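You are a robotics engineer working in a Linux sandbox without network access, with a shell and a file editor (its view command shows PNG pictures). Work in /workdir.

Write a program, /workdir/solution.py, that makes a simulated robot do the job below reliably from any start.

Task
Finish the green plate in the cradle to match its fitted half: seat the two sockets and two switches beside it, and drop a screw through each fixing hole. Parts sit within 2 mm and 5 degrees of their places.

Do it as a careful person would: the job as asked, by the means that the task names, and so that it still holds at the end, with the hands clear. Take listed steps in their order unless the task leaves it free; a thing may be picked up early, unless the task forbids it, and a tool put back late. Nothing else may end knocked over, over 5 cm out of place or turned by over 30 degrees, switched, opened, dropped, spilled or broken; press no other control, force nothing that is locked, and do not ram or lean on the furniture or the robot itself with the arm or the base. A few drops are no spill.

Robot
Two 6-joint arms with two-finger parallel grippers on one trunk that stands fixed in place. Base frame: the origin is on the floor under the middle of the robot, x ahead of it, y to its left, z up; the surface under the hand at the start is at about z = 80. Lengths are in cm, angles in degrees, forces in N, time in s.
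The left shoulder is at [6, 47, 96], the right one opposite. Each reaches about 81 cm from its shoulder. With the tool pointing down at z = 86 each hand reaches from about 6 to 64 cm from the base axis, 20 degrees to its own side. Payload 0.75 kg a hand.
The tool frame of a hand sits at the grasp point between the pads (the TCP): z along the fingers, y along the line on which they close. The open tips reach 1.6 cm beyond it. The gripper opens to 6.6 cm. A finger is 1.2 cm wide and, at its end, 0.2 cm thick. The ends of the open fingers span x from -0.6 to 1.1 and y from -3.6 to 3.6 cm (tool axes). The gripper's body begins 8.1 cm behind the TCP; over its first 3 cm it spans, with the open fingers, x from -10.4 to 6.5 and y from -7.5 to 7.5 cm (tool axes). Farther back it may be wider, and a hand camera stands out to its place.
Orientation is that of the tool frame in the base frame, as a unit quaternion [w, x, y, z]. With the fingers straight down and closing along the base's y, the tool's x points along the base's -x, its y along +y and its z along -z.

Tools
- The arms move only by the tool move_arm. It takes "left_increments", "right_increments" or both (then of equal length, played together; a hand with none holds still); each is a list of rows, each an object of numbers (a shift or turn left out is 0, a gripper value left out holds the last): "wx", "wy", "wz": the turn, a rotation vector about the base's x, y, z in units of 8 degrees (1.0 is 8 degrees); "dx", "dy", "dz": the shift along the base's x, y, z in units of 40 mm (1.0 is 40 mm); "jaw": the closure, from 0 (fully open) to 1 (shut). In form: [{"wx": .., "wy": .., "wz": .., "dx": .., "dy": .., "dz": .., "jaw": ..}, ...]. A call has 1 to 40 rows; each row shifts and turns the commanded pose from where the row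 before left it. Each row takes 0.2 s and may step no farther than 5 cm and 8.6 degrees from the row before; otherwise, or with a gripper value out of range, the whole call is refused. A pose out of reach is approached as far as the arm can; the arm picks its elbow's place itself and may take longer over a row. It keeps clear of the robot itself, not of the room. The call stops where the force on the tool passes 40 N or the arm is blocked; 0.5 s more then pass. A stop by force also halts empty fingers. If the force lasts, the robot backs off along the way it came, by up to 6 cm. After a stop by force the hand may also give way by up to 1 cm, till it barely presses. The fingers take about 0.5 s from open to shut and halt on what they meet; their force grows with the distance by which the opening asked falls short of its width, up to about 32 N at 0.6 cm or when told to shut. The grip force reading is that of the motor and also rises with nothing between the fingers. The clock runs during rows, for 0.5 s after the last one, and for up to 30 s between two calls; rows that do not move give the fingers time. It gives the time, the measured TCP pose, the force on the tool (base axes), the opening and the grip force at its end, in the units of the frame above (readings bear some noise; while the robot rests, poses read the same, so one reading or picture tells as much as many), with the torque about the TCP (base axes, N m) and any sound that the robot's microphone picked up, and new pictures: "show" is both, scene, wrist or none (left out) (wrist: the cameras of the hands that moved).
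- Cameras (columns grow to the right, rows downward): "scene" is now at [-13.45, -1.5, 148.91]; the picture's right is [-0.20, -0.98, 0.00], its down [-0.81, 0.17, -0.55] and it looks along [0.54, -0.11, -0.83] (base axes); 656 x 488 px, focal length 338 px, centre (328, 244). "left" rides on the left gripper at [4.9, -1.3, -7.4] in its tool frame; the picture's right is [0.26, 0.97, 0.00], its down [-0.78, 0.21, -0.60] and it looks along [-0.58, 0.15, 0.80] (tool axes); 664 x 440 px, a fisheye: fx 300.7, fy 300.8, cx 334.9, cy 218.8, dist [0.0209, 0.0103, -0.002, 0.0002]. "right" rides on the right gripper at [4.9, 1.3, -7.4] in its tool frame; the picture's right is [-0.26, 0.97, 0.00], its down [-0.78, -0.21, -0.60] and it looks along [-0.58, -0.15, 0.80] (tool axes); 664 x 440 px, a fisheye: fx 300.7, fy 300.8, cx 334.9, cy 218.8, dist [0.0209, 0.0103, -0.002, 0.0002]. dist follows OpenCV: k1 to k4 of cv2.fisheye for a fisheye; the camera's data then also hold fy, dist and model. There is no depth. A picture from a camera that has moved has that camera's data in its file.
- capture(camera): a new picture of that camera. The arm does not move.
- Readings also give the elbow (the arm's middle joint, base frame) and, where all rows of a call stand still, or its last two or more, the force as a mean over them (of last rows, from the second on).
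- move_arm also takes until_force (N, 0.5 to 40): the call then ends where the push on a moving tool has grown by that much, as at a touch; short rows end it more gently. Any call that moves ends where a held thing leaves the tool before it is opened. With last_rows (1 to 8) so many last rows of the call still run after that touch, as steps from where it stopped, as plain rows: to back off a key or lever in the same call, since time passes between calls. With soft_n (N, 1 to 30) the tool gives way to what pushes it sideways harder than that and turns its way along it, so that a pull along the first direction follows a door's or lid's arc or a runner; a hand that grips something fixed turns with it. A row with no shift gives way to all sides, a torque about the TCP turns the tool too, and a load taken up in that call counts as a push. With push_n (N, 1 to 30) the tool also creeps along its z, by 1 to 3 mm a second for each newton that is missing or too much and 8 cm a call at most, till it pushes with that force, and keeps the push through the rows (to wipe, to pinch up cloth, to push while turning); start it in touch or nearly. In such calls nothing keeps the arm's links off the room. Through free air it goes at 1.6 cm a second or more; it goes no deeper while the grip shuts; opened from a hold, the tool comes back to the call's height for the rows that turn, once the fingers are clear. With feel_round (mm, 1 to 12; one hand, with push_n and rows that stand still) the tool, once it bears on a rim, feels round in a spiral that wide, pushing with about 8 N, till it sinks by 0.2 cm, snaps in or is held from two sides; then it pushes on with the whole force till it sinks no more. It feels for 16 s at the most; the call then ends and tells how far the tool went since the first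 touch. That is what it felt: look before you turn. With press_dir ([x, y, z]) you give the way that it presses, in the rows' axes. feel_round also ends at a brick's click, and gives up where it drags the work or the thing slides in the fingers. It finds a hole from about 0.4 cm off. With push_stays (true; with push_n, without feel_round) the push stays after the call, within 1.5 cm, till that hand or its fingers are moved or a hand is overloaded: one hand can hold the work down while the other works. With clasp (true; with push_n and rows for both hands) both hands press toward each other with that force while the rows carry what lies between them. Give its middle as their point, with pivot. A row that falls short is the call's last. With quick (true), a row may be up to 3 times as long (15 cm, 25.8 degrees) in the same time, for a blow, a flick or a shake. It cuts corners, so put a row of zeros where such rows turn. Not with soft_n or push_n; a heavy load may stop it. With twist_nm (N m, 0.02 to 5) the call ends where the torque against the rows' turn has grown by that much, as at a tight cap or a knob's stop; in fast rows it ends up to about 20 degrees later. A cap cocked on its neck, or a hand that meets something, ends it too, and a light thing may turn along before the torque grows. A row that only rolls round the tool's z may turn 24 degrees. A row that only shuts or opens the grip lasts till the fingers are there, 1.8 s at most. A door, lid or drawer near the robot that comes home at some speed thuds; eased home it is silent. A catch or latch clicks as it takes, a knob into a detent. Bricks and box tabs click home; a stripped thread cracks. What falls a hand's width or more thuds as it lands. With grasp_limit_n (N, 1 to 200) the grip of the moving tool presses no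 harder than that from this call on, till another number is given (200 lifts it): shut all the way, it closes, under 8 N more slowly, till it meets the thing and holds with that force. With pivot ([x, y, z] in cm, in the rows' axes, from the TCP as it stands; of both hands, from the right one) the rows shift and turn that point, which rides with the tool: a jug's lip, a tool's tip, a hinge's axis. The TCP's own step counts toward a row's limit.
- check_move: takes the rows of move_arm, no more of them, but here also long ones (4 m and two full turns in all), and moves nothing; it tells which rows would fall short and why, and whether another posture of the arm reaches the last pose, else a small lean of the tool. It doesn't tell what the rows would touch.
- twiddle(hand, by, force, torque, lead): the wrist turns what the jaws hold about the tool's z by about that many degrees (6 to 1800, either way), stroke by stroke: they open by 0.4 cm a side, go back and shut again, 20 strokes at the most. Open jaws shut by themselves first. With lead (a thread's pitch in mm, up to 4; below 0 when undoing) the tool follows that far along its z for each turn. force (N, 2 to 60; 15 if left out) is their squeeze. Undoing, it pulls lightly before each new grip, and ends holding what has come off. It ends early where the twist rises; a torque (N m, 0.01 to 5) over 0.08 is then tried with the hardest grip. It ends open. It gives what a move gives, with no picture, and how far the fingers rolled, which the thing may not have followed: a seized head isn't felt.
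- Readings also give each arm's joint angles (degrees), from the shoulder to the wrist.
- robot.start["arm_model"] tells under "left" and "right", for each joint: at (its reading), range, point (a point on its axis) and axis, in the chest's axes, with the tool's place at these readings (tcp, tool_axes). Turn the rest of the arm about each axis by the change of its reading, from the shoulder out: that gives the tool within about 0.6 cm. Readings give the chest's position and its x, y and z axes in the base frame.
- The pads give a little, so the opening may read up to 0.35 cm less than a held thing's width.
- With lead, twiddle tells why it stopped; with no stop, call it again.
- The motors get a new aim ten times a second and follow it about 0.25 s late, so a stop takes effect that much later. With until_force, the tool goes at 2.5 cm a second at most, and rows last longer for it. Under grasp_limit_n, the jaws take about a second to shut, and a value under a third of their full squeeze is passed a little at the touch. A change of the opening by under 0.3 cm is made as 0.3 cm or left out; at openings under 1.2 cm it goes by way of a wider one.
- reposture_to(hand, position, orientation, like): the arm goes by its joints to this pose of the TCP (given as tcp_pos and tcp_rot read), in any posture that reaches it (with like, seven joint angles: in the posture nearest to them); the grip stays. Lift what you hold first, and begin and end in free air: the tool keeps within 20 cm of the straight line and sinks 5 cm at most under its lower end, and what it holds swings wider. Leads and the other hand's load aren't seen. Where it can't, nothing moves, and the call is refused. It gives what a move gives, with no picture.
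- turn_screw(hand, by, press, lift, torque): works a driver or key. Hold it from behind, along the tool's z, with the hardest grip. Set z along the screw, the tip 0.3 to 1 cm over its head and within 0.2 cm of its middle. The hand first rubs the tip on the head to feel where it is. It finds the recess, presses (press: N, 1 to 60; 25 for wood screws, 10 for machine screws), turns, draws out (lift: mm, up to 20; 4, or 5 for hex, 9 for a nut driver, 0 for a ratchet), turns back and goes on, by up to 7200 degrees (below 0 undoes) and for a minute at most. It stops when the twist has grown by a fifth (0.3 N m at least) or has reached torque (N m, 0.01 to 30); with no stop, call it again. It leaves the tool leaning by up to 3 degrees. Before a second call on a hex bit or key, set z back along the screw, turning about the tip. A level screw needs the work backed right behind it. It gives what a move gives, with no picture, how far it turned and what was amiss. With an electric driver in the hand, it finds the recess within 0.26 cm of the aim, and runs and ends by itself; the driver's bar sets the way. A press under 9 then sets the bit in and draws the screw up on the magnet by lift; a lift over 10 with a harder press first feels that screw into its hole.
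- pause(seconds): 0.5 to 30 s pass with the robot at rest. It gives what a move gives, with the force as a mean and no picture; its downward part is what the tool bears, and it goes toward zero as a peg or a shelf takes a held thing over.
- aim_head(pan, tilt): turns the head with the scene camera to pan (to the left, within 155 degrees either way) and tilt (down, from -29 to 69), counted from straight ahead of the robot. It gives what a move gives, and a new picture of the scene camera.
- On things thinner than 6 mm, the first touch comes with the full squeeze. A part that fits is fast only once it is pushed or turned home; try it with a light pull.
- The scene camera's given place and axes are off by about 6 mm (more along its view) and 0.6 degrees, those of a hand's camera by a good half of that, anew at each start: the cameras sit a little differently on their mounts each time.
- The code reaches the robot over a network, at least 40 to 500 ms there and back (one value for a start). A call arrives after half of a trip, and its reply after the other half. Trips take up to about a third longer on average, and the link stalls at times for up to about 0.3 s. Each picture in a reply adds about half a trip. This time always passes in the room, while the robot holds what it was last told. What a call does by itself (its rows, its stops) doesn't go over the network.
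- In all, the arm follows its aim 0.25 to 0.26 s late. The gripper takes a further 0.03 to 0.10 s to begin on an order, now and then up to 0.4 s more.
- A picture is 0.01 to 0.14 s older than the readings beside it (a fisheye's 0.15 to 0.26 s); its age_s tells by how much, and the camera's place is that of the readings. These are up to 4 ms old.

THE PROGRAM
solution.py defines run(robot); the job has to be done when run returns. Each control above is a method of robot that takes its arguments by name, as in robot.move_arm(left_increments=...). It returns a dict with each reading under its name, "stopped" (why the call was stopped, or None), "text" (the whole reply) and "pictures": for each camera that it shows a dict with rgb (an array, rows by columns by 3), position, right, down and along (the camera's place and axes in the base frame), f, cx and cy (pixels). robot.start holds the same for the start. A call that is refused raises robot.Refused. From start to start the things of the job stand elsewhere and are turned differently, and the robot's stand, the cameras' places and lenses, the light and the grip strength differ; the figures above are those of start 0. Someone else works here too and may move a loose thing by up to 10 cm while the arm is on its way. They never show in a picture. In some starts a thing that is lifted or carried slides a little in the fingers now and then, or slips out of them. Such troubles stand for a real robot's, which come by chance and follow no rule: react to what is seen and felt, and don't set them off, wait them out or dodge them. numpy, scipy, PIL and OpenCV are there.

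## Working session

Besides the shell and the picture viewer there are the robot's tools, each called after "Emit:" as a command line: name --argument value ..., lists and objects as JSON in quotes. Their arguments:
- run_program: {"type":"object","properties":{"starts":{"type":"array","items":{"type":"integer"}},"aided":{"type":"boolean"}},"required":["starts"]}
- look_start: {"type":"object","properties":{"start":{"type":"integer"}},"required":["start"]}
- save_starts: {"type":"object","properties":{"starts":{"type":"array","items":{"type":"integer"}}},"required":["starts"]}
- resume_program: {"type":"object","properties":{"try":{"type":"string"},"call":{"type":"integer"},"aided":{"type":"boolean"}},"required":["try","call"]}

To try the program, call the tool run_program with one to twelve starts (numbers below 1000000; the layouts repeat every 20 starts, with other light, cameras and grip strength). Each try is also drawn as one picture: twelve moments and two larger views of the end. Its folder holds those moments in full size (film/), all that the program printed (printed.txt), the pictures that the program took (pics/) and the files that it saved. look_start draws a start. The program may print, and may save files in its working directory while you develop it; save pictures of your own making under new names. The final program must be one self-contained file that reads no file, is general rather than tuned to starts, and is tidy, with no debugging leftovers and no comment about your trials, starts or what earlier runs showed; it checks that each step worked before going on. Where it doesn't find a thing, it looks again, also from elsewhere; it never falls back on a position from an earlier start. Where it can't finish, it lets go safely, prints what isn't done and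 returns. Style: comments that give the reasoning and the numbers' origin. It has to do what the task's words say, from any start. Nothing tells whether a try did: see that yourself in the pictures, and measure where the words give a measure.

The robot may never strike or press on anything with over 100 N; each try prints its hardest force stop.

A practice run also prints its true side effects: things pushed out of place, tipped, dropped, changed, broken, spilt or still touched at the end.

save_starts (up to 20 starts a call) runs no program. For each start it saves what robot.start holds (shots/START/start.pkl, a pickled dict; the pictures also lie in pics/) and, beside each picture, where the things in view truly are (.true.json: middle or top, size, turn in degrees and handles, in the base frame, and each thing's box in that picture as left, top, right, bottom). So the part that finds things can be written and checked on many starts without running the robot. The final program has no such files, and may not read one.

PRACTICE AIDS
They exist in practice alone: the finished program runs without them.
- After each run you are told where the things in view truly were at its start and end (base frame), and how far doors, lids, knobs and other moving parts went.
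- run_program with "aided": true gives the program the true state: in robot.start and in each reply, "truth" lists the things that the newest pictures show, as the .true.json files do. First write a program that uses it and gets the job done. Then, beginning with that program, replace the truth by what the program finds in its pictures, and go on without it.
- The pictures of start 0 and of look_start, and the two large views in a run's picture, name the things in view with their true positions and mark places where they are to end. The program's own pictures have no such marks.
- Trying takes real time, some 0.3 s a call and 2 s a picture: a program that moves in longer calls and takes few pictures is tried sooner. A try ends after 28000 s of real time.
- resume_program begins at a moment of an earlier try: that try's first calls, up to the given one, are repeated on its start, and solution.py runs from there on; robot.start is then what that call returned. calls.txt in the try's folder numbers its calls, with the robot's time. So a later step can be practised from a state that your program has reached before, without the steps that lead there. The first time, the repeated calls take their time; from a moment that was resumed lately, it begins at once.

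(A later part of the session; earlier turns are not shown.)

```bash
cd /workdir && cat src/h_arm.py src/k_scene.py
```

```text
class Trouble(Exception):
    """A step did not work; the caller looks again and retries, or gives up."""


class Lag:
    """By how much the joints rest short of their command, learnt from every move (Kalman).

    Its five causes, six numbers each: the offset of the robot's aim from ours, sag under
    load, friction, the growth of friction with load, and a remainder that goes with the place.
    """
    # Means and spreads are those of slow ramps of each joint in both ways (cm and degrees).
    FRICTION = np.radians([0.33, 0.3, 0.3, 0.1, 0.1, 0.3])
    GROWTH = np.radians([0, 0.004, 0.003, 0, 0, 0])
    SPREAD = np.r_[0.5, 0.5, 0.5, np.radians([1, 1, 1] + [0, 0.01, 0.02, 0.05, 0.05, 0] + [0.12] * 6
                                            + [0, 0.003, 0.003, 0.01, 0.01, 0] + [0.15] * 6)]
    DRIFT = np.r_[0.003, 0.003, 0.003, np.radians([0.03] * 3), np.zeros(24)]
    JERK = np.radians([0.1, 0.13, 0.16, 0.15, 0.15, 0.2])

    def __init__(self, chain):
        self.chain = chain
        self.causes = np.r_[np.zeros(12), self.FRICTION, self.GROWTH, np.zeros(6)]
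        self.doubt = np.diag(self.SPREAD ** 2)

    def terms(self, q, way):
        load = self.chain.loads(q)
        weight = np.array([1, 1, 1, 20, 20, 20.0])
        J = self.chain.jacobian(q)[1] * weight[:, None]
        back = np.linalg.solve(J.T @ J + np.eye(6), J.T * weight)
        return np.hstack([back, np.diag(load), np.diag(way), np.diag(way * np.abs(load)), np.eye(6)])

    def command(self, q, way=np.zeros(6)):
        """The command at which the joints slide through q in this way (1, -1), or rest (0)."""
        return q + self.terms(q, way) @ self.causes

    def learn(self, q, way, command, travelled):
        kept = np.r_[np.ones(24), np.full(6, np.exp(-travelled / 0.4))]
        self.causes = self.causes * kept
        self.doubt = self.doubt * np.outer(kept, kept) + np.diag(self.SPREAD ** 2 * (1 - kept ** 2) + self.DRIFT ** 2)
        H = self.terms(q, way)
        noise = self.JERK + (way == 0) * 2 * self.FRICTION
        gain = self.doubt @ H.T @ np.linalg.inv(H @ self.doubt @ H.T + np.diag(noise ** 2))
        self.causes = self.causes + gain @ (command - q - H @ self.causes)
        self.doubt = self.doubt - gain @ H @ self.doubt


class Arm:
    """One arm: where its hand truly is, and how to get it somewhere in spite of friction."""
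    WIDE = 6.6
    # Corners of the gripper's body in the hand frame, from the robot's description.
    BODY = np.array([[x, y, -9.65] for x in (-10.7, 6.3) for y in (-7.5, 7.5)])

    def __init__(self, robot, side):
        self.robot, self.side = robot, side
        self.chain = Chain(robot.start, side)
        self.lag = Lag(self.chain)
        self.command = self.chain.rest.copy()
        self.jaw = 0.0
        self.holds = None
        self.take(robot.start)
        picture = robot.start["pictures"][side]
        self.lens = Lens(picture)
        self.mount = inv(self.chain.forward(self.q)) @ View(picture, self.lens).read
        self.sightings = []                  # readings and true camera pose of located pictures
        self.errors = np.zeros(self.error_terms(self.q).shape[1])
        self.rest_error = np.zeros(6)

    def take(self, reply):
        """Notes a reply. The joints read to 0.1 degree only; the TCP's reading refines them."""
        q = np.radians(np.array(reply[self.side + "_joint angles"])[Chain.USED])
        w, *xyz = reply[self.side + "_tcp_rot"]
        hand = pose(Rotation.from_quat([*xyz, w]).as_matrix(), reply[self.side + "_tcp_pos"]) @ Chain.TIPS
        T, J = self.chain.jacobian(q)
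        weight = np.array([150, 150, 150, 1700, 1700, 1700.0])
        A = np.vstack([J * weight[:, None], 2000 * np.eye(6)])
        self.q = q + np.linalg.lstsq(A, np.r_[between(T, hand) * weight, np.zeros(6)], rcond=None)[0]
        self.opening = reply[self.side + "_opening"]

    # ------------------------------------------------------------ true pose

    def error_terms(self, q):
        """How the hand's true pose departs from its reading, per usual amount of each
        cause: joint zeros and scales, sag, the place of the base, the hand's own set."""
        T, J = self.chain.jacobian(q)
        base = np.vstack([motion_matrix((T[:3, 3] - self.chain.shoulder)[None])[0], np.eye(6)[3:]])
        return np.hstack([J * 0.05, J * np.sin(q) * 0.005, J * np.cos(q) * 0.005,
                          J * self.chain.loads(q) * 0.001, base * [1, 1, 0.3, 0.003, 0.003, 0.02],
                          np.kron(np.eye(2), T[:3, :3]) * [0.1, 0.1, 0.1, 0.01, 0.01, 0.01]])

    def note(self, q, camera):
        self.sightings.append((self.chain.forward(q), self.error_terms(q), camera))

    def learn(self):
        """Fits those causes to all located pictures (good to 0.2 mm and 0.1 degree). What is
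        left in the newest is kept too, so that hand and target agree with that picture."""
        weight = np.array([50, 50, 50, 500, 500, 500.0])
        A = np.concatenate([terms * weight[:, None] for _, terms, _ in self.sightings])
        b = np.concatenate([between(read, camera @ inv(self.mount)) * weight
                            for read, _, camera in self.sightings])
        trust = np.ones(len(b))
        for _ in range(3):
            self.errors = np.linalg.solve(A.T * trust @ A + np.eye(A.shape[1]), A.T * trust @ b)
            trust = 1 / (1 + ((b - A @ self.errors) / 3) ** 2)
        self.rest_error = (b - A @ self.errors)[-6:] / weight

    def error(self, q):
        return self.error_terms(q) @ self.errors + self.rest_error

    def hand_at(self, q):
        return nudged(self.chain.forward(q), self.error(q))

    @property
    def hand(self):
        return self.hand_at(self.q)

    def solve(self, goal, q):
        """The joints near q at which the hand truly has this pose, or None."""
        for _ in range(3):
            if q is not None:
                q = self.chain.inverse(nudged(goal, -self.error(q)), q)
        return q

    def posture(self, goal):
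        """The joints for a pose that the arm takes with ease, else None: 8 degrees off the
        joints' ends, elbow and wrist bent, and the gripper's body off the arm's own foot."""
        q = self.solve(goal, self.chain.seed(goal))
        if q is None or min((q - self.chain.low).min(), (self.chain.high - q).min()) < np.radians(8):
            return None
        near = apply(goal, np.vstack([self.BODY, self.BODY * [1, 0, 1], self.BODY * [0, 1, 1]])) - self.chain.shoulder
        if q[2] < np.radians(38) or q[4] < np.radians(18) or abs(q[3]) > 1.6 or np.hypot(*near.T[:2]).min() < 12:
            return None
        return q

    # ------------------------------------------------------------ moving

    def send(self, commands, **options):
        """Plays joint commands as rows. The robot keeps its aim to 0.01 cm, so the rows are
        differences of rounded places; else the roundings would add up."""
        tcp = [self.chain.forward(q) @ inv(Chain.TIPS) for q in [self.command] + commands]
        rows = []
        for A, B in zip(tcp, tcp[1:]):
            shift, spin = B[:3, 3].round(2) - A[:3, 3].round(2), np.degrees(between(A, B)[3:])
            parts = int(max(np.linalg.norm(shift) / 4.9, np.linalg.norm(spin) / 8.4)) + 1
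            values = np.r_[shift / 4, spin / 8] / parts
            rows += [dict(zip(("dx", "dy", "dz", "wx", "wy", "wz"), values.tolist()), jaw=self.jaw)] * parts
        for k in range(0, len(rows), 40):
            reply = self.robot.move_arm(**{self.side + "_increments": rows[k:k + 40]}, **options)
            self.take(reply)
            if reply["stopped"]:
                self.command = self.q.copy()
                self.lag.doubt[:6, :6] += np.diag(Lag.SPREAD[:6] ** 2)
                raise Trouble(f"the {self.side} arm was stopped: {reply['stopped']}")
        self.command = commands[-1]

    def follow(self, path, free=True):
        """Takes the joints along a path. Each is commanded ahead by its friction while it
        moves and left without strain at the end, so that it does not creep. Only a move
        through free air tells of the lag."""
        path = np.array([self.q, *path])
        steps = np.diff(path, axis=0)
        ways = np.sign(steps) * (np.abs(steps) > 1e-6) * (np.ptp(path, axis=0) > np.radians(0.08))
        commands = [self.lag.command(q, way) for q, way in zip(path[1:], ways)]
        relaxed = self.lag.command(path[-1])
        self.send(commands + [commands[-1], relaxed])
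        if free:
            run = np.zeros(6)
            for step in steps:
                run = np.where(step * run < 0, 0, run) + step
            run += self.q - path[-1]
            way = np.sign(run) * (np.abs(run) > np.radians(0.2))
            driven = np.where(way * ways[-1] > 0, commands[-1], relaxed)
            self.lag.learn(self.q, way, driven, np.abs(path[-1] - path[0]).max())

    def glide(self, postures, pace=3.0, free=True):
        """Passes through the postures at up to `pace` cm a row and eases into the last one:
        joints that arrive slowly come to rest nearest to where they should."""
        postures = np.array([self.q, *postures])
        poses = [self.chain.forward(q) for q in postures]
        moves = np.array([between(A, B) for A, B in zip(poses, poses[1:])])
        lengths = np.maximum(np.linalg.norm(moves[:, :3], axis=1), 25 * np.linalg.norm(moves[:, 3:], axis=1))
        marks = np.r_[0, np.cumsum(lengths + 1e-6)]
        stations, step = [0.0], 0.25
        while stations[-1] < marks[-1]:
            step = min(pace, 2 * step, max(0.4 * (marks[-1] - stations[-1]), 0.1))
            stations.append(stations[-1] + step)
        self.follow(np.transpose([np.interp(stations[1:], marks, joint) for joint in postures.T]), free)

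    def straight(self, goals, q):
        """Postures along straight lines from q through these poses."""
        postures, start = [], self.hand_at(q)
        for goal in goals:
            move = between(start, goal)
            count = int(np.linalg.norm(move * [1, 1, 1, 15, 15, 15]) / 1.5) + 1
            for k in range(count):
                q = self.solve(nudged(start, move * (k + 1) / count), q)
                if q is None:
                    raise Trouble(f"out of the {self.side} arm's reach")
                postures.append(q)
            start = goal
        return postures

    def line(self, *goals, pace=1.5, free=True):
        self.glide(self.straight(goals, self.q), pace, free)

    def settle(self, goal, tolerance, back, tries=6):
        """Goes to a pose till the fingertips are within the tolerance (hand axes) of it. A joint
        that has stopped does not start again by a hair, so every second try backs off first."""
        for k in range(tries):
            self.line(*[shifted(goal, back)] * (k > 0 and k % 2 == 0), goal, pace=1.0)
            error = apply(inv(goal), self.hand[:3, 3])
            print("   settle", k, error.round(2))  #DEV
            if (np.abs(error) < tolerance).all():
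                return True
        return False

    def travel(self, goal, floor):
        """Goes to a pose: up till the fingertips are at the floor height, across by the
        joints with the gripper's body over that height too, and down."""
        end = self.posture(goal)
        if end is None:
            raise Trouble(f"out of the {self.side} arm's reach")

        def lifted(T):
            lowest = min(apply(T, [3.3 * Y, -3.3 * Y])[:, 2].min(), apply(T, self.BODY)[:, 2].min())
            return shifted(T, Z * max(0, floor - lowest))
        up, down = self.straight([lifted(self.hand)], self.q), self.straight([lifted(goal)], end)[::-1]
        across = []
        for q in np.linspace(up[-1], down[0], int(np.abs(up[-1] - down[0]).max() / 0.1) + 2)[1:-1]:
            raised = self.solve(lifted(self.hand_at(q)), q)
            across.append(q if raised is None else raised)
        self.glide(up + across + down + [end])

    def set_jaw(self, opening):
        """The fingers take this opening during the next move."""
        self.jaw = float(np.clip(1 - opening / self.WIDE, 0, 1))

    def grip(self, opening, rows=3, **options):
        self.set_jaw(opening)
        self.send([self.command] * rows, **options)

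    def release(self, opening, rise=4):
        """Lets go without strain in the arm, which would else jump, and lifts the hand."""
        self.follow([self.q], free=False)
        self.grip(opening)
        self.holds = None
        self.line(shifted(self.hand, rise * Z))


# ---------------------------------------------------------------- the workplace

class Workplace:
    """The arms, the cameras and what is known of the table."""
    HIGH = TABLE + 9.0           # a travel height well over all that stands in reach
    # Places to look at, in the plate's frame: the plate, the strip before it, the table beyond its empty end.
    ROUND = [(-12, -14), (-14, -17), (-14, -24), (-13, -33), (-6, -35), (3, -33), (-6, -27), (3, -24),
             (-6, -19), (3, -14), (-2, -7), (-13, -5), (-2, 2), (-13, 6)]

    def __init__(self, robot):
        self.robot = robot
        self.left, self.right = Arm(robot, "left"), Arm(robot, "right")
        self.scene_lens = Lens(robot.start["pictures"]["scene"])
        self.cloth = Cloth()
        self.plate = self.block = None
        self.scene = None                    # the head's newest picture
        self.empty = list(SLOTS)
        self.parts, self.screws = [], []     # the loose ones

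    def obstacles(self, but=None):
        """The poses and boxes of all that stands on the table."""
        boxes = [(self.plate, CRADLE), (self.plate, ROW), (self.block, BLOCK)]
        boxes += [(thing.T, thing.box) for thing in self.parts + self.screws if thing is not but]
        return [(T, box) for T, box in boxes if T is not None]

    def clearance(self, T, opening, but=None):
        """The room that a hand at T has: the least of the fingers' distance from things and the
        gripper body's from things and table, less 1 cm, as its shape is known only roughly."""
        fingers, body = (apply(T, points) for points in hand_points(opening))
        room = body[:, 2].min() - TABLE - 1
        for at, box in self.obstacles(but):
            room = min(room, box_distance(fingers, at, box).min(), box_distance(body, at, box).min() - 1)
        return room

    def free_spots(self, thing, arm):
        """Bare places on the cloth near a thing, where this arm can set it down and the right
        one take it upright (26 to 52 cm from a shoulder). The best come first."""
        spots = grid_points(self.plate[:3, 3], 40, 1.0, TABLE).reshape(-1, 3)
        ring = np.array([turn(Z, a) @ X * 3.5 for a in range(0, 360, 30)])
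        bright = np.uint8(self.scene.magenta & (self.scene.high > 0.6 * self.scene.level))
        table = cv2.morphologyEx(cv2.morphologyEx(bright, cv2.MORPH_OPEN, disc(1)), cv2.MORPH_CLOSE, disc(15))
        room = np.min([box_distance(spots, T, box) for T, box in self.obstacles(thing)], 0)
        right, own = (np.linalg.norm((spots - one.chain.shoulder)[:, :2], axis=1) for one in (self.right, arm))
        cost = (np.maximum(np.abs(right - 39) - 13, 0) + np.maximum(np.abs(own - 39) - 13, 0) + np.maximum(7 - room, 0)
                + 0.1 * np.linalg.norm(spots - thing.T[:3, 3], axis=1))
        good = sample(table, self.scene.project(spots[:, None] + ring)).all(1) & (room > 4.5) & (right < 57)
        if not good.any():
            raise Trouble("there is no room to set a thing down")
        return spots[good][np.argsort(cost[good])]

    def park(self, arm):
        """Takes a hand straight ahead of its shoulder, out of the other's way and the head's view."""
        goal = pose(aimed(0), arm.chain.shoulder + (26, 0, 3))
        if np.abs(between(arm.hand, goal) * [1, 1, 1, 20, 20, 20]).max() > 4:
            arm.travel(goal, self.HIGH)

    def overview(self, target):
        """A picture from the head, turned to the target. The plate, once known, sets it right."""
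        way = target - self.robot.start["pictures"]["scene"]["position"]
        reply = self.robot.aim_head(pan=float(bearing(way)), tilt=float(min(angle(way, Z) - 90, 68)))
        self.scene = view = View(reply["pictures"]["scene"], self.scene_lens)
        if self.plate is not None:
            plate = find_plate([view], self.plate[:3, 3], 4, [yaw_of(self.plate)], 0.2, self.empty)
            if plate is not None:
                view.T = shifted(view.T, (self.plate - plate)[:3, 3])
        return view

    def picture(self, arm):
        view = View(self.robot.capture(camera=arm.side)["pictures"][arm.side], arm.lens)
        view.q, view.opening = arm.q, arm.opening
        view.T, view.read = arm.hand @ arm.mount, arm.chain.forward(arm.q) @ arm.mount
        view.free = np.float32(~grown(finger_mask(arm.lens, arm.mount, arm.opening), 3)
                               & (arm.lens.all_rays[..., 2] > 0.5))
        view.pattern, view.is_cloth = cloth_pattern(view)
        self.mask_fixtures(view)
        return view

    def mask_fixtures(self, view):
        """Wood looks like the yellow stripes, but stands higher and would mislead the map."""
        view.is_cloth *= view.free
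        for T, box in ((self.plate, CRADLE + [0 * Z, 0.6 * Z]), (self.block, BLOCK)):
            if T is not None:
                view.is_cloth *= ~grown(hull_mask(view.lens, box_corners(inv(view.T) @ T, box)), 6)

    def look(self, arm):
        """A picture with its camera's true pose, from which the arm learns its own."""
        view = self.picture(arm)
        view.located = self.cloth.locate(view, 24 if arm.sightings else 64, 0.55)
        print("   look", self.robot.n, arm.side, view.located, getattr(view, "blocks", 0), round(getattr(view, "share", 0), 2), between(arm.hand, view.T @ inv(arm.mount))[:3].round(2))  #DEV
        if view.located:
            arm.note(view.q, view.T)
            arm.learn()
        return view

    def lookout(self, arm, target, distance, swing=0):
        """A hand pose whose camera has the target in the free part of its picture, as steeply
        from above as the arm's reach allows."""
        sight = turn(Y, -12) @ Z
        yaw = bearing(target - arm.chain.shoulder) + swing
        for tilt in (12, 24, 0, 36, -12, -24, -36):
            R = aimed(yaw, tilt)
            T = pose(R, target - R @ (distance * sight + arm.mount[:3, 3]))
            T[2, 3] = max(T[2, 3], PLATE_TOP + 3.5)
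            if arm.posture(T) is not None:
                return T
        return None

    def cover(self, arm, target):
        """Extends the map to the target, in steps that overlap what is known of it. An arm that
        has not found itself on the map yet begins with a look at the known part."""
        for _ in range(6):
            middles = np.array([view.on_level([view.lens.centre * (1, 0.5)], TABLE)[0] for view in self.cloth.views])
            way = (target - middles) * (1, 1, 0)
            k = np.argmin(np.linalg.norm(way, axis=1))
            distance = np.linalg.norm(way[k])
            if distance < 7 and arm.sightings:
                return
            steps = (min(distance, 11),) if arm.sightings else (0, 5, 10)
            poses = [self.lookout(arm, middles[k] + step * unit(way[k]), 20) for step in steps]
            poses = [T for T in poses if T is not None]
            if not poses:
                return
            arm.set_jaw(arm.WIDE)
            arm.travel(poses[0], self.HIGH - 1)
            view = self.look(arm)
            if not view.located:
                return
            self.cloth.add(view)

    def survey(self):
        """Finds the plate and the block and maps the cloth round them. Gives the pictures."""
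        for arm in (self.left, self.right):
            self.park(arm)
            view = View(self.robot.start["pictures"][arm.side], arm.lens)
            view.opening = self.robot.start[arm.side + "_opening"]
            arm.mount = fit_mount(arm.mount, [view])
        for y in (-15, -45, 25):
            scene = self.overview(np.array([40, y, TABLE]))
            plate = find_plate([scene], (40, y), 35, np.arange(0, 360, 4), 0.4)
            if plate is not None:
                break
        else:
            raise Trouble("the green plate is not in view")

        arm, views = self.right, []
        for k, spot in enumerate(self.ROUND):
            T = self.lookout(arm, apply(plate, (*spot, TABLE - PLATE_TOP)), 18)
            if T is None:
                continue
            arm.set_jaw((6.6, 5.5, 4.4)[k % 3])
            arm.travel(T, self.HIGH - 1)
            view = self.picture(arm)
            if not self.cloth.views or self.cloth.locate(view, 48, 0.35):
                self.cloth.add(view)
                if len(self.cloth.views) in (2, 3, 6):
                    self.settle_map(arm)
            views.append(view)
        arm.mount = fit_mount(arm.mount, views)
        views = list(self.cloth.views)
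        print("located", len(views))  #DEV
        self.settle_map(arm)
        self.plate = find_plate(views, plate[:3, 3], 7, yaw_of(plate) + np.arange(-10, 11), 0.2)
        if self.plate is None:
            raise Trouble("the hand's camera does not find the plate")
        self.block = find_block(views, self.plate, apply(self.plate, -28 * Y), 14, 0.2)
        for view in views:
            self.mask_fixtures(view)
        self.settle_map(arm)
        if self.block is not None:
            self.block = find_block(views, self.plate, self.block[:3, 3], 2, 0.08)
        return views

    def settle_map(self, arm):
        """Fits the map's pictures together, and the arm's errors to them. Pictures alone leave
        the scale open: it comes from the plate, once that is found."""
        views = self.cloth.views
        self.cloth.adjust()
        if self.plate is not None:
            self.fit_plate(views, (10, 6, 3))
            ratios, weights = [], []
            for view in views:
                T, share, count = fit_outlines(self.plate, lambda T: plate_sightings(view, T, self.empty),
                                               stiffness(2, 0.02), (4, 2, 2))
                ratios.append((view.eye[2] - T[2, 3] + PLATE_TOP - TABLE) / (view.eye[2] - TABLE))
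                weights.append(1e-9 + (share > 0.6) * count ** 2 * np.linalg.norm(view.eye - apply(T, -6 * Y)) ** -8.0 * 20 ** 8)
            scale, middle = np.average(ratios, weights=weights), apply(self.plate, (TABLE - PLATE_TOP) * Z)
            print("scale", scale, np.round(ratios, 3), np.round(weights / np.sum(weights), 2))  #DEV
            for view in views:
                view.T = shifted(view.T, (scale - 1) * (view.eye - middle))
            self.fit_plate(views, (4, 2))
        self.cloth.repaint()
        arm.sightings = []
        for view in views:
            arm.note(view.q, view.T)
        arm.learn()

    def fit_plate(self, views, reaches):
        T, share, count = fit_outlines(self.plate, lambda T: [s for v in views for s in plate_sightings(v, T, self.empty)],
                                       stiffness((1, 1, 1e-4), (1e-3, 1e-3, 5)), reaches)
        print("fit plate", between(self.plate, T).round(3), round(share, 2), count)  #DEV
        if share > 0.4:
            self.plate = T
        return share > 0.4
```

```bash
cd /workdir && cat src/m_parts.py
```

```text
# ---------------------------------------------------------------- sockets and switches

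class Part:
    def __init__(self, kind, T, score):
        self.kind, self.T, self.score, self.box = kind, T, score, part_box(kind)
        self.held = None                     # its pose in the hand frame
        self.sure = False                    # whether that is known well enough for the slot


def spot_parts(view, plate, centre, reach):
    """The loose parts in a picture, roughly: white patches of a part's shape with cloth round them."""
    found = []
    for kind, width in PART_WIDTH.items():
        def stencil(points):
            face, around = (within(points, 0 * X, PART_LENGTH + rim, width + rim) for rim in (0, 1.8))
            return [face - 0.7 * face.sum() * (around & ~face) / (around & ~face).sum()]
        found += [(score, kind, T) for score, T in find_shape([view], lambda view: [view.white], stencil, 4.6, centre,
                                                              reach, PART_TOP, range(0, 180, 6), 0.2, 0.55)]
    parts = []
    for score, kind, T in sorted(found, key=lambda match: -match[0]):
        ring = view.project(apply(T, rectangle(np.zeros(3), PART_LENGTH + 3, PART_WIDTH[kind] + 3, 0.3, 0)[:, 0]))
        on_cloth = sample(view.magenta * view.free, ring).sum() > 0.2 * sample(view.free, ring).sum()
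        if on_cloth and all(box_distance(T[:3, 3], at, box) > 0.6
                            for at, box in [(plate, CRADLE)] + [(part.T, part.box) for part in parts]):
            parts.append(Part(kind, T, score))
    return parts


def fit_held(view, kind, held):
    """A part's pose between the fingers, with view.T in the hand frame, or None.

    Flat pads let it only slide and pivot about the closing line. The fixing holes lie on a
    parallel to that line, so they tell the slide; the outline then tells the pivoting.
    """
    spots = grid_points((0, 0), 2.0, 0.03, 0)[..., [0, 2, 1]]
    ring = [turn(view.eye - held[:3, 3], 45 * k) @ Y * 0.33 for k in range(8)]
    scores = np.min([darkness(view, spots + at) - np.max([darkness(view, spots + at + r) for r in ring], 0) / 2
                     for at in apply(held, [FIXING * X, -FIXING * X])], 0)
    scores = blur(scores, 2) - 0.1 * np.linalg.norm(spots, axis=-1)
    print("   holes", scores.max().round(2))  #DEV
    if scores.max() < 0.08:
        return None
    held = shifted(held, spots.reshape(-1, 3)[np.argmax(scores)])
    fits = []
    for pitch in range(-50, 51, 5):
        T, _, count = fit_part(view, kind, nudged(held, [0, 0, 0, 0, np.radians(pitch), 0]),
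                               stiffness((0.01, 0.05, 0.01), 0.1), (3, 2))
        fits.append((count - min(abs(pitch), 15), T))
    return max(fits, key=lambda fit: fit[0])[1]


def stands_for(T, other):
    """T or T turned end for end, whichever is nearer to the other pose."""
    return T if T[:3, 0] @ other[:3, 0] > 0 else T @ pose(turn(Z, 180))


class PartWork:
    """Seats the parts. Only the right arm reaches the slots, and only with the part held by
    its ends and the hand nearly upright; a part it cannot take so is first brought nearer."""

    def __init__(self, place):
        self.place = place

    def find(self):
        """The loose parts that are still wanted, by the head's camera, nearest first."""
        place = self.place
        place.park(place.left)
        place.park(place.right)
        for y in (12, -8, 30):
            parts = spot_parts(place.overview(apply(place.plate, y * Y)), place.plate, apply(place.plate, (y + 8) * Y), 30)
            parts.sort(key=lambda part: np.linalg.norm(part.T[:3, 3] - apply(place.plate, 20 * Y)) / 200 - part.score)
            place.parts = []
            for kind in PART_WIDTH:
                place.parts += [part for part in parts if part.kind == kind][:[slot[0] for slot in place.empty].count(kind)]
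            print("found", [(p.kind, round(float(p.score), 2), p.T[:2, 3].round(1).tolist()) for p in parts])  #DEV
            if place.parts:
                return sorted(place.parts, key=lambda part: np.linalg.norm(part.T[:3, 3] - place.right.chain.shoulder)
                              + 100 * (part.score < 0.68))
        raise Trouble("no loose part is in view")

    def seats(self, kind):
        """The next slot for this kind, and the poses that the part may have in it."""
        slot = next(slot for slot in self.place.empty if slot[0] == kind)
        return slot, [self.place.plate @ pose(turn(Z, yaw), (0, slot[1], FLANGE)) for yaw in (0, 180)]

    def choose_grasp(self, part, arms):
        """The arm, the hand's pose, and whether the part can go straight to its slot from there."""
        options = []
        for arm, side, tilt, lean in itertools.product(arms, (90, -90, 0, 180), (0, 12, -12, 24, -24, 34, -36, -46), (0, 9, -9)):
            R = aimed(yaw_of(part.T) + side, tilt) @ turn(X, lean)
            may_seat = arm is self.place.right and abs(side) == 90 and abs(tilt) <= 24 and lean == 0
            # For the slot the fingertips end just under the flange, else well under it.
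            T = pose(R, apply(part.T, -FLANGE / 2 * Z) + R[:, 2] * (0.38 if may_seat else 0.6))
            stretch = np.linalg.norm(apply(T, -21.5 * Z) - arm.chain.shoulder)
            cost = (abs(tilt) + 4 * abs(lean) + 100 * (not may_seat) + 8 * (abs(side) != 90) + 3 * max(stretch - 55, 0)
                    + 3 * R[:, 0] @ unit(T[:3, 3] - arm.chain.shoulder))
            if stretch < 61:
                options.append((cost, arm, T, may_seat))
        for _, arm, T, may_seat in sorted(options, key=lambda option: option[0]):
            if (self.place.clearance(T, arm.WIDE, part) > 0.4
                    and all(arm.posture(pose_) is not None for pose_ in (T, T @ pose(None, -5 * Z), shifted(T, 3 * Z)))):
                return arm, T, may_seat and all(arm.posture(shifted(seat @ inv(part.T) @ T, 4 * Z)) is not None
                                                for seat in self.seats(part.kind)[1])
        raise Trouble(f"no arm can take the {part.kind}")

    def measure(self, view, part):
        """Finds the part anew in a close picture; it may have been moved. Tells whether it is there."""
        near = [found.T for found in spot_parts(view, self.place.plate, part.T[:3, 3], 11) if found.kind == part.kind]
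        near = sorted(near, key=lambda T: np.linalg.norm(T[:3, 3] - part.T[:3, 3]))[:1]
        prior = stiffness((1, 1, 0.01), (0.1, 0.1, 10)) if view.located else stiffness((1, 1, 0.2), (1, 1, 10))
        fits = []
        for T in near + [part.T]:
            for yaw in (0, 90, 180, 270) if part.kind == "socket" else (0,):
                fits.append(fit_part(view, part.kind, T @ pose(turn(Z, yaw)), prior))
        holes = np.array(part_holes(part.kind)) * (1, 1, 0)
        T, share, count = max(fits, key=lambda fit: fit[2] * darkness(view, apply(fit[0], holes)).mean())
        print("  measure", part.kind, T[:3, 3].round(2), round(yaw_of(T), 1), round(share, 2), [f[2] for f in fits])  #DEV
        if share < 0.5 or count < 50:
            return False
        part.T = T if part.kind == "socket" else stands_for(T, part.T)
        return True

    def pick(self, part):
        place = self.place
        arm, grasp, direct = self.choose_grasp(part, (place.right, place.left))
        print("pick", part.kind, arm.side, direct, (inv(part.T) @ grasp)[:3, :3].round(2).tolist())  #DEV
        if arm is place.left and not arm.sightings:
            place.cover(place.right, place.free_spots(part, arm)[0])
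            place.park(place.right)
        place.cover(arm, part.T[:3, 3] - 2 * Z)
        arm.set_jaw(arm.WIDE)
        for _ in range(3):
            arm.travel(grasp @ pose(None, -5 * Z), PLATE_TOP + 3.5)
            expected = part.T
            if not self.measure(place.look(arm), part):
                raise Trouble(f"the {part.kind} is not where it was seen")
            if np.abs(between(stands_for(part.T, expected), expected) * [1, 1, 1, 0, 0, 8]).max() < 1.5:
                break
            arm, grasp, direct = self.choose_grasp(part, [arm])
        else:
            raise Trouble(f"the {part.kind} does not lie still")
        grasp = inv(part.T) @ stands_for(part.T, expected) @ inv(expected) @ grasp
        arm.line(part.T @ grasp @ pose(None, -2 * Z))
        expected = part.T
        if not self.measure(place.look(arm), part) or np.abs(between(part.T, expected) * [1, 1, 1, 0, 0, 8]).max() > 0.8:
            raise Trouble(f"the {part.kind} has moved")
        arm.settle(part.T @ grasp @ pose(None, -1.3 * Z), (0.3, 0.2, 0.3), 0.7 * Z)
        arm.settle(part.T @ grasp, (0.2, 0.2, 0.1), 0.7 * Z)
        arm.grip(0, grasp_limit_n=200)
        width = PART_LENGTH if abs(grasp[0, 1]) > 0.7 else PART_WIDTH[part.kind]
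        print("  gripped", arm.opening, width)  #DEV
        if not -0.6 < arm.opening - width < 0.3:
            raise Trouble(f"the fingers missed the {part.kind}")

        # While the part still stands on the table its height and level are known, which a
        # single picture tells only roughly.
        view = place.look(arm)
        centred = shifted(part.T, arm.hand[:3, 1] * -apply(inv(arm.hand), part.T[:3, 3])[1])
        part.T = fit_part(view, part.kind, centred, stiffness((0.1, 0.1, 0.003), (0.05, 0.3, 2)), (4, 2, 2))[0]
        part.held, part.sure, arm.holds = inv(arm.hand) @ part.T, True, part
        arm.line(shifted(arm.hand, 1.0 * Z), pace=0.7)
        return arm, direct

    def check_hold(self, arm, part):
        """Measures how the part sits in the fingers now, and gives the picture.

        A part that slides goes down by its weight. That much is taken from the picture, which
        is good to 0.3 mm across the line of sight and 1.5 mm along it; any other change
        leaves the pose unsure.
        """
        view = self.place.look(arm)
        close = copy.copy(view)
        close.T = arm.mount
        seen = fit_held(close, part.kind, part.held) if arm.opening > 1 else None
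        if seen is None:
            raise Trouble(f"the {part.kind} has slipped")
        change, down = between(part.held, seen), -part.held[:3, 2]
        sight = unit((seen[:3, 3] - close.eye) * (1, 0, 1))
        weight = np.diag([1, 0, 1]) / 0.03 ** 2 + np.outer(sight, sight) * (0.15 ** -2 - 0.03 ** -2)
        slide = down @ weight @ change[:3] / (down @ weight @ down + 0.2 ** -2)
        rest = change[:3] - slide * down
        part.sure &= rest @ weight @ rest < 12 and abs(change[4]) < np.radians(8)
        print("  hold", part.sure, (change * [1, 1, 1, 57, 57, 57]).round(2), "slide", round(slide, 2), "rest", round(rest @ weight @ rest, 1))  #DEV
        part.held = shifted(part.held, slide * down + rest - sight * (sight @ rest)) if part.sure else seen
        view.free = view.free * ~grown(hull_mask(view.lens, box_corners(inv(arm.mount) @ part.held, part.box)), 3)
        return view

    def set_down(self, arm, part):
        """Stands the part on a free spot, from which the right hand can take it anew."""
        place = self.place
        for spot in place.free_spots(part, arm)[:60]:
            swing = bearing(spot - arm.chain.shoulder) - bearing(arm.hand[:3, 3] - arm.chain.shoulder)
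            for extra in (0, 30, -30, 60, -60, 90, -90):
                goal = pose(turn(Z, yaw_of(arm.hand @ part.held) + swing + extra), spot + (PART_TOP - TABLE) * Z)
                hand = goal @ inv(part.held)
                if place.clearance(hand, arm.WIDE, part) > 0.5 and all(
                        arm.posture(shifted(hand, height * Z)) is not None for height in (0, 5)):
                    print("  stage", spot.round(1), extra)  #DEV
                    arm.travel(shifted(hand, 1.5 * Z), PLATE_TOP + 3.2)
                    self.check_hold(arm, part)
                    arm.settle(shifted(goal @ inv(part.held), 0.5 * Z), (0.5, 0.5, 0.2), Z, 2)
                    arm.line(shifted(goal @ inv(part.held), -0.1 * Z), pace=0.2, free=False)
                    arm.release(arm.WIDE)
                    return
        raise Trouble(f"the {part.kind} cannot be set down")

    def seat(self, arm, part):
        """Lowers the part into its slot: the terminals first, which have room, then the body,
        which has 1 mm a side. A body that meets the plate stops 1 cm over its seat; one that
        goes in gets on till the fingertips meet the plate, and drops the rest when let go.
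        Tells whether it went in."""
        place = self.place
        slot, seats = self.seats(part.kind)
        turned = 0 if part.kind == "socket" else int((seats[0] @ inv(part.held))[:3, 0] @ place.plate[:3, 1] > 0)

        def over(height):
            return shifted(self.seats(part.kind)[1][turned], height * Z) @ inv(part.held)

        def offset():
            return apply(inv(self.seats(part.kind)[1][0]), (arm.hand @ part.held)[:3, 3])
        arm.travel(over(3.0), PLATE_TOP + 3.5)
        for _ in range(4):
            place.fit_plate([self.check_hold(arm, part)], (5, 3, 2))
            if not part.sure:
                return False
            arm.settle(over(2.0), (0.12, 0.15, 0.25), 0.6 * Z)
            arm.settle(over(1.35), (0.07, 0.07, 0.15), 0.4 * Z)
            lowest = PLATE_TOP + 0.05 - apply(over(0), hand_points(arm.opening)[0])[:, 2].min()
            for height in (0.65, lowest):
                arm.line(over(max(height, lowest, 0.1)), pace=0.15, free=False)
                print("  down", offset().round(2), round(lowest, 2))  #DEV
                if offset()[2] > 0.9:
                    break
            if offset()[2] < 0.7:
                arm.release(arm.WIDE)
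                return True
            arm.line(shifted(arm.hand, (2.8 - offset()[2]) * Z), pace=0.5, free=False)
        return False

    def is_seated(self, view, slot):
        """Whether a picture shows the slot's part in its place: the task allows 2 mm and 5 degrees."""
        kind, y = slot
        seat = self.place.plate @ pose(None, (0, y, FLANGE))
        T, share, count = fit_part(view, kind, seat, stiffness((0.1, 0.1, 0.02), 1), (6, 3, 2))
        off = between(seat, T)
        print("  seated", (off * [1, 1, 1, 57, 57, 57]).round(2), round(share, 2), count)  #DEV
        return share > 0.55 and count > 40 and np.abs(off[:3]).max() < 0.2 and np.linalg.norm(off[3:]) < np.radians(5)

    def step(self):
        """Takes one part, and seats it or brings it to where it can be taken better."""
        part = self.find()[0]
        arm, direct = self.pick(part)
        slot = self.seats(part.kind)[0]
        if not (direct and self.seat(arm, part)):
            self.set_down(arm, part)
        elif self.is_seated(self.place.look(arm), slot):
            self.place.empty.remove(slot)
            self.place.parts.remove(part)
        else:
            raise Trouble(f"the {part.kind} does not sit in its slot")
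```

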